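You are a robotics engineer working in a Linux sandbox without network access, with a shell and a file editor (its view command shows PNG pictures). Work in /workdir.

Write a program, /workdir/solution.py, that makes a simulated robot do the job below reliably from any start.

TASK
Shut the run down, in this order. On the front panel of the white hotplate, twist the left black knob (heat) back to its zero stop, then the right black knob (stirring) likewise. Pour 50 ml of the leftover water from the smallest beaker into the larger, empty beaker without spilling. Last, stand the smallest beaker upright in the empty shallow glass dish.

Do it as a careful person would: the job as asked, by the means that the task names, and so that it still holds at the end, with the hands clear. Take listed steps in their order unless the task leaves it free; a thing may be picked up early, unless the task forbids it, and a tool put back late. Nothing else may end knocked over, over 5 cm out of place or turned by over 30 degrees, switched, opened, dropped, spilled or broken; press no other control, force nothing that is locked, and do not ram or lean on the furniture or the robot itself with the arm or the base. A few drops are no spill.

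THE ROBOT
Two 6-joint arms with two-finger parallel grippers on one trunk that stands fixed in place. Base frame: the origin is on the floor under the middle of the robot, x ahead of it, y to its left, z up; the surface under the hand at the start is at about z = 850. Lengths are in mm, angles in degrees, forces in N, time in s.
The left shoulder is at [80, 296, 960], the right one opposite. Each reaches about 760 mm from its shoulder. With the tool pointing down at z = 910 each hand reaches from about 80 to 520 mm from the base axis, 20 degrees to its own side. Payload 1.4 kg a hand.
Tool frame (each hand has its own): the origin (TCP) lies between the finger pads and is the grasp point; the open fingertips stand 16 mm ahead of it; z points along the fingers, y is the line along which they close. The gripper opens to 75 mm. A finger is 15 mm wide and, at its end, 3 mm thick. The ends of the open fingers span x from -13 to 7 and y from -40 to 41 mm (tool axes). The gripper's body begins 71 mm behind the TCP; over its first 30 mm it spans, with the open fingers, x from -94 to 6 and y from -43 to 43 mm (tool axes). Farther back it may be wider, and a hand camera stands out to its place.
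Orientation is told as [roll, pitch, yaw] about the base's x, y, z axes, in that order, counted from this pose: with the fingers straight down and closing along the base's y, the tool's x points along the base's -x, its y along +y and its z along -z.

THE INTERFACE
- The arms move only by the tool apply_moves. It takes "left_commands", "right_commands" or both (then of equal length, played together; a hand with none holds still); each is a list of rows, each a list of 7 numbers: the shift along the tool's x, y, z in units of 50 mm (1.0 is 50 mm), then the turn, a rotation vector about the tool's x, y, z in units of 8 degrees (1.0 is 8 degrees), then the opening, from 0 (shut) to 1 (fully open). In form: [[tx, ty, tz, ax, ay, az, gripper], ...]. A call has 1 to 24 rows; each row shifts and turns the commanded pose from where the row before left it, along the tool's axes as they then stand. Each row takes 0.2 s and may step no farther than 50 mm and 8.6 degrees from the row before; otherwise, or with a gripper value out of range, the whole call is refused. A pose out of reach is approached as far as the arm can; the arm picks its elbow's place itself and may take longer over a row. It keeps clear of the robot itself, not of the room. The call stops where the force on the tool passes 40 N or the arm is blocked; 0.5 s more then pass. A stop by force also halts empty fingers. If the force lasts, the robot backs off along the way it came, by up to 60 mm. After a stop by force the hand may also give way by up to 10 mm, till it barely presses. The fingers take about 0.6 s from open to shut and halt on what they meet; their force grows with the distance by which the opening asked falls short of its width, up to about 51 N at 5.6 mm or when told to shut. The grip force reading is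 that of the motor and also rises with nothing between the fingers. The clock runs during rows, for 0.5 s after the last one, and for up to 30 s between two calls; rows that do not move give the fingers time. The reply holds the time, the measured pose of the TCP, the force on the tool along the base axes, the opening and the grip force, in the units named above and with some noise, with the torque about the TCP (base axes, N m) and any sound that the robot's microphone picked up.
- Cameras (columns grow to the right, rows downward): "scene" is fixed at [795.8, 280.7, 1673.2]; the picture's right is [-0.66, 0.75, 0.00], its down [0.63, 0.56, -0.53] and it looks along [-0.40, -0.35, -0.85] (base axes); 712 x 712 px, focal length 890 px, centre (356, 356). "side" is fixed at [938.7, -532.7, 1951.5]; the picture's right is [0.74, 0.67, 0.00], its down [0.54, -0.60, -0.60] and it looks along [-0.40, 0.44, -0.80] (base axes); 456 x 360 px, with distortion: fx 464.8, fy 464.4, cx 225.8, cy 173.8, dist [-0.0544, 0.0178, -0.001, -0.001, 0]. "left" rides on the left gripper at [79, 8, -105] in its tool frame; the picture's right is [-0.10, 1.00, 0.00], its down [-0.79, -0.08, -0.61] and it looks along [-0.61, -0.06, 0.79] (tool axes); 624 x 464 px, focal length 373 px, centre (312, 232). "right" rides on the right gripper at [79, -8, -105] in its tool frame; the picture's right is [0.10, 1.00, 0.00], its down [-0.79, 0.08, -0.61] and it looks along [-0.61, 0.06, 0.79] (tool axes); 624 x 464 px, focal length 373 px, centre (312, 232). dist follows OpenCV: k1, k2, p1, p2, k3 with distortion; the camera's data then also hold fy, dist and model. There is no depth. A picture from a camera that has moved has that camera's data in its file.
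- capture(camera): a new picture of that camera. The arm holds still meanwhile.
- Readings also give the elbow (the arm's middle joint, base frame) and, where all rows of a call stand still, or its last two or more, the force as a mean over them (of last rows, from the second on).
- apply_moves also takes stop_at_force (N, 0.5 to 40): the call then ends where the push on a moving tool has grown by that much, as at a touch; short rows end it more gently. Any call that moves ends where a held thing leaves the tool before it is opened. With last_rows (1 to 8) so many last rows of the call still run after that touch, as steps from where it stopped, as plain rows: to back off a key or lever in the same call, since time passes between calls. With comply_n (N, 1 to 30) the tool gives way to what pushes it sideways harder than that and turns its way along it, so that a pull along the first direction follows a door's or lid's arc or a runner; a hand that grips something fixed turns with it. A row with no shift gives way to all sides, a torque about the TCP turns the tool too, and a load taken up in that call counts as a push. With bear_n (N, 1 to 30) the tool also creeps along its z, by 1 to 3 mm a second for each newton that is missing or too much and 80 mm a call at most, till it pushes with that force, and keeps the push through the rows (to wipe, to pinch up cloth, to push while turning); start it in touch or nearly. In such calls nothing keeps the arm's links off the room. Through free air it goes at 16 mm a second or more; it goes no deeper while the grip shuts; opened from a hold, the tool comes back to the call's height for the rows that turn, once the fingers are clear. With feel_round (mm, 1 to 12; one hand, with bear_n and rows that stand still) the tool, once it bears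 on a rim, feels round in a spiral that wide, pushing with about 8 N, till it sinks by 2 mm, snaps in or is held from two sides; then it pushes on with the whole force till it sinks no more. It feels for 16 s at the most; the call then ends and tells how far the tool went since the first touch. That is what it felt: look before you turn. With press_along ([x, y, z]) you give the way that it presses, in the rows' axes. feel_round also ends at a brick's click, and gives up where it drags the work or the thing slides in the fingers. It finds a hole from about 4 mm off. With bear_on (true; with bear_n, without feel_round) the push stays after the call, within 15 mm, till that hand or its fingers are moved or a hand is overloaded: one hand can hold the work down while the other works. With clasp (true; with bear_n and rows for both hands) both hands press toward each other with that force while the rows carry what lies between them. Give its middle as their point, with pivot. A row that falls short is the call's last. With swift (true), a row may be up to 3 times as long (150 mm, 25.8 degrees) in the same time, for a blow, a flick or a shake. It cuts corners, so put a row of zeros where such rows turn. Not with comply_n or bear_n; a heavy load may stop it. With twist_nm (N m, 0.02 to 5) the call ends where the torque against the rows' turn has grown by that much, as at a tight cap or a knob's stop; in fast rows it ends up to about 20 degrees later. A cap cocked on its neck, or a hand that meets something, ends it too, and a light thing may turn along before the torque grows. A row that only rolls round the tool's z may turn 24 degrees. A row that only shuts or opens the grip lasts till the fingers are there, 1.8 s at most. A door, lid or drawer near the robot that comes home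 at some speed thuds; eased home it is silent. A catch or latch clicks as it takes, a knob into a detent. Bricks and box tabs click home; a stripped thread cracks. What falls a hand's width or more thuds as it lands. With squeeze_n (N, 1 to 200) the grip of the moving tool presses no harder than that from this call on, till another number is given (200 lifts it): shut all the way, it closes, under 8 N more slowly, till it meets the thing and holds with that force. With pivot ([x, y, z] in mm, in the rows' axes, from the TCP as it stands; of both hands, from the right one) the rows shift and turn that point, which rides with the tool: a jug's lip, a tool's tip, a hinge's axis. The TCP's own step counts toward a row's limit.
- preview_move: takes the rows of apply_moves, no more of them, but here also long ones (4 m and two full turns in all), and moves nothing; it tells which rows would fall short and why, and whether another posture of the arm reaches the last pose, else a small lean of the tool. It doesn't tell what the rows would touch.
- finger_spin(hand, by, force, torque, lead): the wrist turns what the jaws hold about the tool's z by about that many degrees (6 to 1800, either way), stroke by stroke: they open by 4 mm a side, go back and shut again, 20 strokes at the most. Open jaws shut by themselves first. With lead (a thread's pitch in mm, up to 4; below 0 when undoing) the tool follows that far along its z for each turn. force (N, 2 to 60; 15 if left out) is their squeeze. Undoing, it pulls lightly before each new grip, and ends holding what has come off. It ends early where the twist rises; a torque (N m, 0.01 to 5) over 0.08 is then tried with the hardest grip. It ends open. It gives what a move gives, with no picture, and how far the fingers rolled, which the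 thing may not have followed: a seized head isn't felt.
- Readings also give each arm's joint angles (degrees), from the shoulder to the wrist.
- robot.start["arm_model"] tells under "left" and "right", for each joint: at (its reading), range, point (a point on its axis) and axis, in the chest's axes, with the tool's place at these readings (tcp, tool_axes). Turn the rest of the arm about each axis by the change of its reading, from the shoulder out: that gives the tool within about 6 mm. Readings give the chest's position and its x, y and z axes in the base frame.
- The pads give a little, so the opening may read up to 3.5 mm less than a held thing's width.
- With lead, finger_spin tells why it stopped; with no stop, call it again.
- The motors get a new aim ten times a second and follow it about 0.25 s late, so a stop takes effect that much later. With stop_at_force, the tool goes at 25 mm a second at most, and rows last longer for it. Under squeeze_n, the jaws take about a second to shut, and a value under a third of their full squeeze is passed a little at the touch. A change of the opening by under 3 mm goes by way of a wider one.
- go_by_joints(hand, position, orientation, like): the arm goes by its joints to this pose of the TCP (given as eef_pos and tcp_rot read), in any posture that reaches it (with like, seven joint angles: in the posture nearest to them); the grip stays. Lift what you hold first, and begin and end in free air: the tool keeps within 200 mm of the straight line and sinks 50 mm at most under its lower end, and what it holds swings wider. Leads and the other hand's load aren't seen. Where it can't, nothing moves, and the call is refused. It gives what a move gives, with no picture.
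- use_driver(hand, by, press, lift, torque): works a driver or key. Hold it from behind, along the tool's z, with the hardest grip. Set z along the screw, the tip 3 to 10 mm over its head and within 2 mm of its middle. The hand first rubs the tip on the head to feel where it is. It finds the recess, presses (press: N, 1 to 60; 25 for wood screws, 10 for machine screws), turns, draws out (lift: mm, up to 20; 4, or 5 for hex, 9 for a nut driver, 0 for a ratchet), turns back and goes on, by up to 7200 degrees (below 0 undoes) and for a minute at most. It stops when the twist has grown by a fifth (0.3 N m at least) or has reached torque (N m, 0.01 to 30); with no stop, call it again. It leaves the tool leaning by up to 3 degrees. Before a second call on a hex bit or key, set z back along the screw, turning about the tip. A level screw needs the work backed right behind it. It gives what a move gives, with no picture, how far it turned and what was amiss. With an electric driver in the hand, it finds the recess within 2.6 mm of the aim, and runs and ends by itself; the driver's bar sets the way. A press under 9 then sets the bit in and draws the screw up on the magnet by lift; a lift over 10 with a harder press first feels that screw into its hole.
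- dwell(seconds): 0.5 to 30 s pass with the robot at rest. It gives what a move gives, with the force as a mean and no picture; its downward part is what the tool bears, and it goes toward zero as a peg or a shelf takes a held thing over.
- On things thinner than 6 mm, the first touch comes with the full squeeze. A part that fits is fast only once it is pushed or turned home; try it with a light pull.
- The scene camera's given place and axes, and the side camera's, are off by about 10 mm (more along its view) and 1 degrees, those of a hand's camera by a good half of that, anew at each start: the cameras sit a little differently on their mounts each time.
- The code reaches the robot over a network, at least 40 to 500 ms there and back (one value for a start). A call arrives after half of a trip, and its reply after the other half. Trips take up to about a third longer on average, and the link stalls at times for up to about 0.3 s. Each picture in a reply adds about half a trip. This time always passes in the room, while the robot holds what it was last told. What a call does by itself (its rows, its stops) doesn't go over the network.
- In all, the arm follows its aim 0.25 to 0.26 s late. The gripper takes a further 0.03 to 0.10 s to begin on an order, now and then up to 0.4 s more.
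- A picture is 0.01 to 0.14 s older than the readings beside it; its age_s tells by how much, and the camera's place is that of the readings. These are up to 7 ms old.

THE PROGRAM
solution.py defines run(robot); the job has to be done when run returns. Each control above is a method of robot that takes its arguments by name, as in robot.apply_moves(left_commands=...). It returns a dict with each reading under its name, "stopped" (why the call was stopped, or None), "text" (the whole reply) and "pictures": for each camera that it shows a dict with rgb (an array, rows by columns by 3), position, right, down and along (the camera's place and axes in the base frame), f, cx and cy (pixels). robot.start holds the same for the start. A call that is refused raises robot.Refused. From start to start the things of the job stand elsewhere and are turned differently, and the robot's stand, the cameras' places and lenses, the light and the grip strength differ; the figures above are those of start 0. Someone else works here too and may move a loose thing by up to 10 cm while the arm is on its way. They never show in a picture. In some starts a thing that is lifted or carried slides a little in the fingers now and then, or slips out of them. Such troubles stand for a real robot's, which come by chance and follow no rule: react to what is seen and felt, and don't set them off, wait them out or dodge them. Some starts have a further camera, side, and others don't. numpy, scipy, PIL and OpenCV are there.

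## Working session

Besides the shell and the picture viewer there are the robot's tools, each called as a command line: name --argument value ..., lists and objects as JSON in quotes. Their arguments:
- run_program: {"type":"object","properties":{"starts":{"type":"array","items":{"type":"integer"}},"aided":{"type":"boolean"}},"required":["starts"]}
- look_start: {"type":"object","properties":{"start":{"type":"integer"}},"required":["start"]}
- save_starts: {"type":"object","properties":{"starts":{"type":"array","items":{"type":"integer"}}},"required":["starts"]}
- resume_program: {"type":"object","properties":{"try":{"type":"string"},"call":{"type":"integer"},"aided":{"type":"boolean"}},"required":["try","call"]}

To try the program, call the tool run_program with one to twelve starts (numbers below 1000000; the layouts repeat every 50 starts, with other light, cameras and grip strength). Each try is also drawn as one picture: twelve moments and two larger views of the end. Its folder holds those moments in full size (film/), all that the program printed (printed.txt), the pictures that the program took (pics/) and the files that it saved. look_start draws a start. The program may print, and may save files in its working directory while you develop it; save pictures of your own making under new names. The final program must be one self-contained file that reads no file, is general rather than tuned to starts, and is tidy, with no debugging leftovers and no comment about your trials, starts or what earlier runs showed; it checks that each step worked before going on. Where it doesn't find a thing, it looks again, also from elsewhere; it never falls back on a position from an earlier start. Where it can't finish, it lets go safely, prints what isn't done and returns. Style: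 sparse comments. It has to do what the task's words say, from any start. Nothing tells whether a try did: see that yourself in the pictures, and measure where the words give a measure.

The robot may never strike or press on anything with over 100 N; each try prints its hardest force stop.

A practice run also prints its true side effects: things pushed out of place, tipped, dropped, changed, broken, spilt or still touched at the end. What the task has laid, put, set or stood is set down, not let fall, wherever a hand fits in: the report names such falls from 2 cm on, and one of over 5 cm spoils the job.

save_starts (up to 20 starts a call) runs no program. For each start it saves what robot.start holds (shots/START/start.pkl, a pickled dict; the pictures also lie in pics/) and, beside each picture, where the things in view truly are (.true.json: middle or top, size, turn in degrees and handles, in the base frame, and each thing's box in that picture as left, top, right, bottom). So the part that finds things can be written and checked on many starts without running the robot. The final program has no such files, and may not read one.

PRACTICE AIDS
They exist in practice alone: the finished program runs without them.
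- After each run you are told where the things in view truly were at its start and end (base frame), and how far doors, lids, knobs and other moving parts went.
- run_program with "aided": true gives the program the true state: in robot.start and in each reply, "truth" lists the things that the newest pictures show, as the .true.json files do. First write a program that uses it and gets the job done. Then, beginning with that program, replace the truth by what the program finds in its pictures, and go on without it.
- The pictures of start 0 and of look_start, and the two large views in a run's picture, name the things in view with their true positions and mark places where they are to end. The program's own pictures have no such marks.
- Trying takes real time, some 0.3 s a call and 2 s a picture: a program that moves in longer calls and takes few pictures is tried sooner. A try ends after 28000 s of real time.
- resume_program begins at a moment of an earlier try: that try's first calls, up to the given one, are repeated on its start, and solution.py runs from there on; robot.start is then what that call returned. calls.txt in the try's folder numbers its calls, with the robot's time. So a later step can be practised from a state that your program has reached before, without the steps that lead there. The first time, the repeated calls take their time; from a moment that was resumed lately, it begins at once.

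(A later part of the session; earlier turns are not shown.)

```bash
cd /workdir && cat src/e_room.py src/f_job.py dev/hooks.py dev/x2.py dev/off.py dev/ml.py
```

```text
def solid(*outside):
    """Signed distance to a body, from the distances to the outside of its faces."""
    outside = np.stack(np.broadcast_arrays(*outside), -1)
    return norm(np.maximum(outside, 0)) + np.minimum(outside.max(-1), 0)


def hand_body(width, held):
    """Balls (centres in the tool frame, radii) that stand for the hand and what it holds."""
    parts = [(np.concatenate(finger_slices(width, 1) + finger_slices(width, -1)), 1), (PALM, 4),
             (mesh([-44], [0], [-125, -160]), 36), (mesh([88], [0], [-117]), 24),
             (np.linspace([0, 0, -138], [70, 0, -122], 4), 10)]
    if held:
        wall = (toward(np.arange(0, 360, 30.))[:, None] * 27 + np.linspace(0, SMALL.height, 5)[:, None] * UP).reshape(-1, 3)
        parts.append((place(*held, wall), 1))
    return np.concatenate([p for p, _ in parts]), np.concatenate([np.full(len(p), r) for p, r in parts])


class Room:
    """Where things stand, and ways for a hand between them."""

    def __init__(self, hands):
        self.hands, self.spot, self.panel = hands, {}, None

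    def gap(self, points, skip=()):
        height = points[..., 2] - TABLE
        gaps = [height + 12]
        for glass, spot in self.spot.items():
            if glass not in skip:
                gaps.append(solid(norm(points[..., :2] - spot) - glass.rim - 2, height - glass.height - 1))
        if self.panel:
            ahead, left, up = np.moveaxis((points - self.panel.origin) @ turn(UP, self.panel.heading), -1, 0)
            gaps.append(solid(40 - ahead, abs(left) - 80))    # the cell and its tubes
            gaps.append(solid(95 - ahead, up + 5))    # the racks
            gaps.append(solid(200 - left, -330 - ahead))    # the hoses by the wall
            if Panel not in skip:
                off_panel = (points - self.panel.origin) @ self.panel.axes[:, 2]
                gaps.append(solid(-27 - ahead, abs(left) - 77, off_panel - KNOB_HEIGHT * (abs(left) < 45)))
        return np.min(gaps, 0)

    def clearance(self, hand, P, R, width=None, held=None, skip=()):
        """Least gap round hand and arm at these poses, and the margin to the limits of the reach."""
        centres, radii = hand_body(hand.width if width is None else width, held)
        _, margin, joints = hand.solve(P, R)
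        arm = np.array([[0.6, 0.4, 0], [0.3, 0.7, 0], [0, 1, 0], [0, 0, 1]]) @ joints
        points, radii = np.concatenate([place(P, R, centres), arm], -2), np.r_[radii, 35, 35, 42, 42]
        gap = (self.gap(points, skip) - radii).min(-1)
        for other in self.hands:
            if other is not hand:
                balls = np.r_[other.solve(*other.pose)[2], place(*other.pose, np.array([[-30, 0, -60], [60, 0, -120]]))]
                for ball, radius in zip(balls, (60, 55, 55, 85, 50)):
                    gap = np.minimum(gap, (norm(points - ball) - radii).min(-1) - radius)
        return gap, margin

    def route(self, hand, p, R, skip=()):
        """Poses from where the hand is to (p, R): the straight way, lifted or drawn back where that is needed."""
        start = hand.pose
        count = int(max(norm(p - start[0]) / 20, norm(rotvec(R @ start[1].T)) / 6)) + 3
        shape = count, 12, 5
        cells = mesh(*map(np.arange, shape))

        def poses(cells):
            P, turned = between(start, (p, R), cells[:, 0] / (count - 1))
            return P + cells[:, 1:2] * 17 * UP + cells[:, 2:] * 35 * unit((hand.kin.foot - P) * [1, 1, 0]), turned

        P, turned = poses(cells)
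        gap, margin = self.clearance(hand, P, turned, held=hand.held, skip=skip)
        ends = [0, np.ravel_multi_index((count - 1, 0, 0), shape)]
        free = (gap > min(6, gap[ends].min() - 1)) & (margin > min(1.5, margin[ends].min() - 0.5))
        toll = 1 + 40 * np.maximum(1 - gap / 25, 0) ** 2 + 10 * np.maximum(1 - margin / 6, 0) ** 2
        if hand.held:
            toll += (P[:, 2] - TABLE) / 60
        beside = (cells[:, None] + mesh(*[[-1, 0, 1]] * 3)).astype(int)
        a, k = np.nonzero(((beside >= 0) & (beside < shape)).all(-1) & free[:, None])
        b = np.ravel_multi_index(beside[a, k].T, shape)
        a, b = a[free[b]], b[free[b]]
        length = norm(P[a] - P[b]) + 5 * abs(cells[a, 0] - cells[b, 0])
        graph = coo_matrix((length * (toll[a] + toll[b]) + 1e-3, (a, b)), shape=(len(cells),) * 2)
        before = dijkstra(graph.tocsr(), indices=0, return_predecessors=True)[1]
        path = ends[1:]
        while path[-1] > 0:
            path.append(before[path[-1]])
        if path[-1] < 0:
            raise Trouble(f'the {hand.name} hand has no free way')
        path = cells[path[::-1]]
        path[1:-1] = (path[:-2] + 2 * path[1:-1] + path[2:]) / 4
        return poses(path[1:])


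SURVEY = {'left': [((340, 80, 1060), -12, 62), ((330, 210, 1060), -3, 62), ((430, 150, 1030), -5, 70), ((420, 20, 1030), -22, 68)],
          'right': [((330, -270, 1060), 8, 62), ((350, -100, 1060), 15, 62), ((440, -220, 1030), 10, 70), ((440, -80, 1030), 22, 68)]}
PARK = {'left': (np.array([320., 220, 1065]), aim(-10, 36)), 'right': (np.array([320., -300, 1065]), aim(10, 36))}
BENCH = mesh(np.arange(290, 770, 3.5), np.arange(-420, 400, 3.5))
SURE = 0.3    # least contrast of a glass that is taken as found


class Job:
    def __init__(self, robot):
        self.robot = robot
        lattice = {}
        self.hands = [Hand(robot, name, lattice) for name in ('left', 'right')]
        self.room = Room(self.hands)

    def travel(self, hand, p, R, skip=()):
        pace = dict(speed=100, rate=25) if hand.held else {}
        if not hand.glide(*self.room.route(hand, p, R, skip), **pace):
            raise Again(f'the {hand.name} arm was stopped on its way')

    def park(self, hand):
        if norm(hand.pose[0] - PARK[hand.name][0]) > 30:
            self.travel(hand, *PARK[hand.name])

    def make_way(self, hand):
        for other in self.hands:
            if other is not hand:
                self.park(other)

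    def prepare(self):
        """Lift the hands off the table and find where their cameras sit."""
        for hand in self.hands:
            p, R = hand.pose
            hand.line(p * [1, 1, 0] + UP * (TABLE + 135), R)
            views = []
            for heading in (0, -12, -24):
                p, R = PARK[hand.name]
                hand.line(p, turn(UP, heading * hand.side) @ R)
                for width in (30, OPEN):
                    hand.jaws(width)
                    views.append(hand.capture())
                if hand.find_mount(views):
                    break
            else:
                raise Trouble(f'the {hand.name} camera does not show the fingers')

    def open_spots(self, glass, spots):
        return spots[self.room.gap(np.c_[spots, np.full(len(spots), TABLE + 10)], [glass]) > 20]

    def survey(self):
        """Find the hotplate and all the glass, from more places if need be."""
        room, views = self.room, {hand: [] for hand in self.hands}
        for first in (0, 2):
            for hand in self.hands[::-1]:
                self.make_way(hand)
                for p, heading, dip in SURVEY[hand.name][first:first + 2]:
                    self.travel(hand, np.array(p, float), aim(heading, dip))
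                    views[hand].append(hand.look())
            everything = [view for group in views.values() for view in group if view.sure]
            room.panel = room.panel or Panel.search([view for view in views[self.hands[0]] if view.sure])
            room.spot = {}
            for glass in GLASSES:
                spot, contrast, seen = match_glass(everything, glass, self.open_spots(glass, BENCH))
                note('survey', glass, spot, contrast, seen)
                if contrast > SURE:
                    room.spot[glass] = spot
            if room.panel and len(room.spot) == len(GLASSES):
                return
        raise Trouble('not everything could be found')

    def knob_poses(self, knob, lean, rolls, out=0.):
        """Tool poses with the fingertips beside the knob, leaning off its axis toward the camera's side."""
        panel = self.room.panel
        R = panel.axes @ DOWN_POSE @ turn(UP, rolls) @ turn(Y, -lean)
        height = 3.5 + 8.5 * np.sin(np.radians(lean)) + 8.4 * np.cos(np.radians(lean)) + out
        return panel.origin + panel.axes @ [0, KNOB_SIDE[knob], height] - R @ [-2.5, 0, 8], R

    def plan_stroke(self, knob, angle):
        """Hand, lean, first roll and length of the longest stroke up to this angle that is free and in reach."""
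        rolls, merits = span(110, 5.), []
        for hand in self.hands:
            for lean in np.arange(0, 41, 5.):
                gap, margin = np.min([self.room.clearance(hand, *self.knob_poses(knob, lean, rolls, out), 40, skip=[Panel])
                                      for out in (0, 30)], 0)
                merit = np.minimum(gap, 22) + np.minimum(margin, 14) - 0.3 * lean - 0.02 * abs(rolls)
                merits.append((hand, lean, np.where((gap > 7) & (margin > 3), merit, -np.inf)))
        for steps in range(int(np.ceil(min(angle, 120) / 5)), 2, -1):
            merit, hand, lean, roll = max(((merit[i - steps:i + 1].min(), hand, lean, rolls[i]) for hand, lean, merit in merits
                                           for i in range(steps, len(rolls))), key=lambda option: option[0])
            if merit > -np.inf:
                return hand, lean, roll, min(5 * steps, angle)
        return None

    def look_at_panel(self, hand):
        view = self.see(hand)
        panel = self.room.panel.refined([view])
        note('panel', panel)
        self.room.panel = panel or self.room.panel
        return view

    def see(self, hand):
        return hand.look()

    def read_knob(self, knob, hand):
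        for out, roll in ((0, 0), (70, 0), (90, 25), (90, -25)):
            if out:
                self.travel(hand, *self.knob_poses(knob, 15, roll, out))
            view = self.look_at_panel(hand)
            angle = self.room.panel.read_knob(view, knob)
            note('knob', knob, angle)
            if angle is not None:
                return angle
        raise Trouble(f'the pointer of the {knob} knob does not show')

    def zero_knob(self, knob):
        hand = self.hands[0]
        angle = self.read_knob(knob, hand)
        for _ in range(10):
            stroke = self.plan_stroke(knob, max(angle, 5) + 12)
            note('stroke', stroke)
            if stroke is None:
                raise Trouble(f'the {knob} knob is out of reach')
            hand, lean, roll, length = stroke
            self.make_way(hand)
            self.travel(hand, *self.knob_poses(knob, lean, roll, 30), skip=[Panel])
            self.look_at_panel(hand)
            hand.jaws(40)
            for out in (15, 0):
                pose = self.knob_poses(knob, lean, roll, out)
                hand.line(*pose, speed=40)
                hand.settle(*pose)
                self.look_at_panel(hand)
            hand.jaws(0, 12)
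            note('gripped', hand.width)
            if 16 < hand.width < 28:
                hand.glide(*self.knob_poses(knob, lean, roll - np.linspace(0, length, 25)[1:]), rate=25, learn=0)
            note('turned', knob, hand)
            hand.jaws(40)
            p, R = hand.pose
            hand.line(p + self.room.panel.axes[:, 2] * 30, R, speed=50)
            hand.jaws(OPEN)
            reached = length > angle + 6
            angle = self.read_knob(knob, hand)
            if reached and angle < 7:
                return
        raise Trouble(f'the {knob} knob does not go to its stop')


    """Something has changed; the step has to start over."""


import pickle
LOG = []
np.set_printoptions(precision=1, suppress=True, linewidth=200)
TAG = ['']
_look, _capture, _send = Hand.look, Hand.capture, Hand.send
TRUTH = {}
class Spy:
    def __init__(self, robot):
        self._r = robot; self.start = robot.start; self.Refused = robot.Refused; self.n = 0; self.clock = 0
        self.note(robot.start)
    def note(self, r):
        for t in r.get('truth') or []: TRUTH[t['name']] = t
        self.clock = r.get('clock', self.clock)
        self.last = r
        return r
    def __getattr__(self, k):
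        f = getattr(self._r, k)
        def g(**kw):
            self.n += 1
            return self.note(f(**kw))
        return g
def capture(self):
    v = _capture(self)
    LOG.append(dict(tag=TAG[0], cam=self.name, pic=self.robot.last['pictures'][self.name], q=self.q, width=self.width, p=self.pose[0], truth=dict(TRUTH), call=self.robot.n, clock=self.robot.clock))
    v.index = len(LOG) - 1
    return v
def look(self):
    before = self.camera
    v = _look(self)
    LOG[v.index].update(C=v.C, M=v.M, tool=v.tool, sure=v.sure, free=np.packbits(v.free > 0.5), mount=self.mount, error=self.error.copy())
    print(f'  [{v.index}] c{self.robot.n} look {self.name} {TAG[0]} sure {v.sure} score {getattr(v, "lattice_score", 0):.0f} jump', self.camera[0] - before[0], rotvec(self.camera[1] @ before[1].T), 'tcp', v.tool[0])
    return v
VERB = [False]
def send(self, poses, **kw):
    ok = _send(self, poses, **kw)
    if not ok: print('  STOP', self.name, self.robot.last['stopped'], [l for l in self.robot.last['text'].split('\n') if 'reach' in l], self.pose[0], self.force)
    snd = [l for l in self.robot.last['text'].split('\n') if 'sound' in l or 'heard' in l]
    if VERB[0] or snd: print(f'  c{self.robot.n} t{self.robot.clock:.1f} {self.name} rows {len(poses)} p', self.pose[0], 'qerr', np.round(self.goal - self.q, 2).tolist(), 'bias', self.bias, 'F', self.force, 'w', self.width, snd)
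    return ok
Hand.look, Hand.capture, Hand.send = look, capture, send
def extra(robot, cam, tag=''):
    LOG.append(dict(tag=tag, cam=cam, pic=robot.capture(camera=cam)['pictures'][cam], truth=dict(TRUTH)))
def save(robot, **more):
    pickle.dump(dict(start=robot.start, log=LOG, **more), open('log.pkl', 'wb'))
def tr(name): return TRUTH.get(name, {})
NAMES = {SMALL: 'small beaker', LARGE: 'medium beaker', DISH: 'petri dish'}
def note(kind, *a):
    if kind in ('survey', 'track'):
        g, spot, c, seen = a[:4]
        t = tr(NAMES[g]).get('centre')
        print(f' {kind} {g.name} {spot} c {c:.2f} seen {seen:.2f}', 'err', None if t is None else spot - t[:2], *a[4:])
    elif kind == 'panel':
        p = a[0]; t = tr('heat knob').get('pivot')
        print('  panel', None if p is None else (p.origin, round(p.heading, 1), None if t is None else p.origin - t + [0, 23, 0]), round(Panel.last_share, 2))
    elif kind == 'knob':
        print(' knob', a, f'ridge {Panel.last_ridge:.2f}', 'true', tr('heat knob').get('now'), tr('stirring speed knob').get('now'))
    else:
        print(' ' + kind, *[tuple(getattr(y, 'name', y) for y in x) if isinstance(x, tuple) else getattr(x, 'name', x) for x in a])

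import traceback
def run(robot):
    robot = Spy(robot)
    job = Job(robot)
    try:
        job.prepare(); print([(h.mount_fit, h.mount[0] - h.given_mount[0]) for h in job.hands])
        job.survey(); print('panel score', Panel.last_score); note('panel', job.room.panel)
        VERB[0] = True
        for k in KNOB_SIDE: job.zero_knob(k)
        job.park(job.hands[0])
    except Exception: print(traceback.format_exc())
    save(robot)
import pickle,glob,sys,time,os
for f in sorted(glob.glob('/workdir/src/*.py')): exec(open(f).read())
np.set_printoptions(precision=1,suppress=True,linewidth=200)
def load(run):
    run=glob.glob(f'/workdir/runs/*{run}*')[-1] if not os.path.isdir(run) else run
    return pickle.load(open(run+'/log.pkl','rb'))
def mkview(e):
    v=View(e['pic']); v.C,v.M,v.tool=e['C'],e['M'],e['tool']; v.width=e['width']; v.sure=e['sure']
    v.free=np.unpackbits(e['free'])[:v.gray.size].reshape(v.gray.shape).astype(np.float32); v.cam=e['cam']; v.mount=e['mount']
    return v
NAMES={'small':'small beaker','large':'medium beaker','dish':'petri dish'}
def show(ims,cols=3,path='/workdir/dev/v.png'):
    H=max(i.shape[0] for i in ims); W=max(i.shape[1] for i in ims); out=[]
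    for im in ims:
        if im.ndim==2: im=np.dstack([im]*3)
        c=np.zeros((H,W,3),np.uint8); c[:im.shape[0],:im.shape[1]]=np.clip(im,0,255); out.append(c)
    while len(out)%cols: out.append(np.zeros_like(out[0]))
    cv2.imwrite(path,np.vstack([np.hstack(out[i:i+cols]) for i in range(0,len(out),cols)])[:,:,::-1])
def crop(v,P,size=420,gamma=1.5,marks=(),pad=1.25):
    uv=v.project(np.array(P).reshape(-1,3)); c=(uv.min(0)+uv.max(0))/2; r=max((uv.max(0)-uv.min(0)).max()/2*pad,10); k=size/2/r
    A=np.array([[-k,0,size/2+k*c[0]],[0,-k,size/2+k*c[1]]])
    im=cv2.warpAffine(v.rgb,A,(size,size),flags=cv2.INTER_CUBIC); im=(255*(im/255.)**(1/gamma)).astype(np.uint8)
    for Q,col in marks:
        for u in v.project(np.array(Q).reshape(-1,3)): cv2.circle(im,tuple(np.round((A@np.r_[u,1])*16).astype(int)),14,col,-1,cv2.LINE_AA,4)
    return im
import pickle,sys,numpy as np,cv2
run=sys.argv[1]; idx=[int(a) for a in sys.argv[2].split(',')] if len(sys.argv)>2 and sys.argv[2]!='all' else None
cols=int(sys.argv[3]) if len(sys.argv)>3 else 3
sc=float(sys.argv[4]) if len(sys.argv)>4 else 1
log=pickle.load(open(f'runs/{run}/log.pkl','rb'))['log']
if idx is None: idx=range(len(log))
W,H=int(624*sc),int(464*sc)
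ims=[]
for i in idx:
    e=log[i]; im=e['pic']['rgb']
    if e['cam'] in('left','right'): im=im[::-1,::-1]
    k=min(W/im.shape[1],H/im.shape[0]); im=cv2.resize(im,None,fx=k,fy=k,interpolation=cv2.INTER_AREA if k<1 else cv2.INTER_CUBIC)
    c=np.zeros((H,W,3),np.uint8); c[:im.shape[0],:im.shape[1]]=im[:H,:W]
    cv2.putText(c,f"{i} {e['cam']} {e['tag']}",(5,18),0,0.55,(0,255,0),1)
    ims.append(c)
while len(ims)%cols: ims.append(np.zeros_like(ims[0]))
cv2.imwrite('dev/v.png',np.vstack([np.hstack(ims[i:i+cols]) for i in range(0,len(ims),cols)])[:,:,::-1])
```

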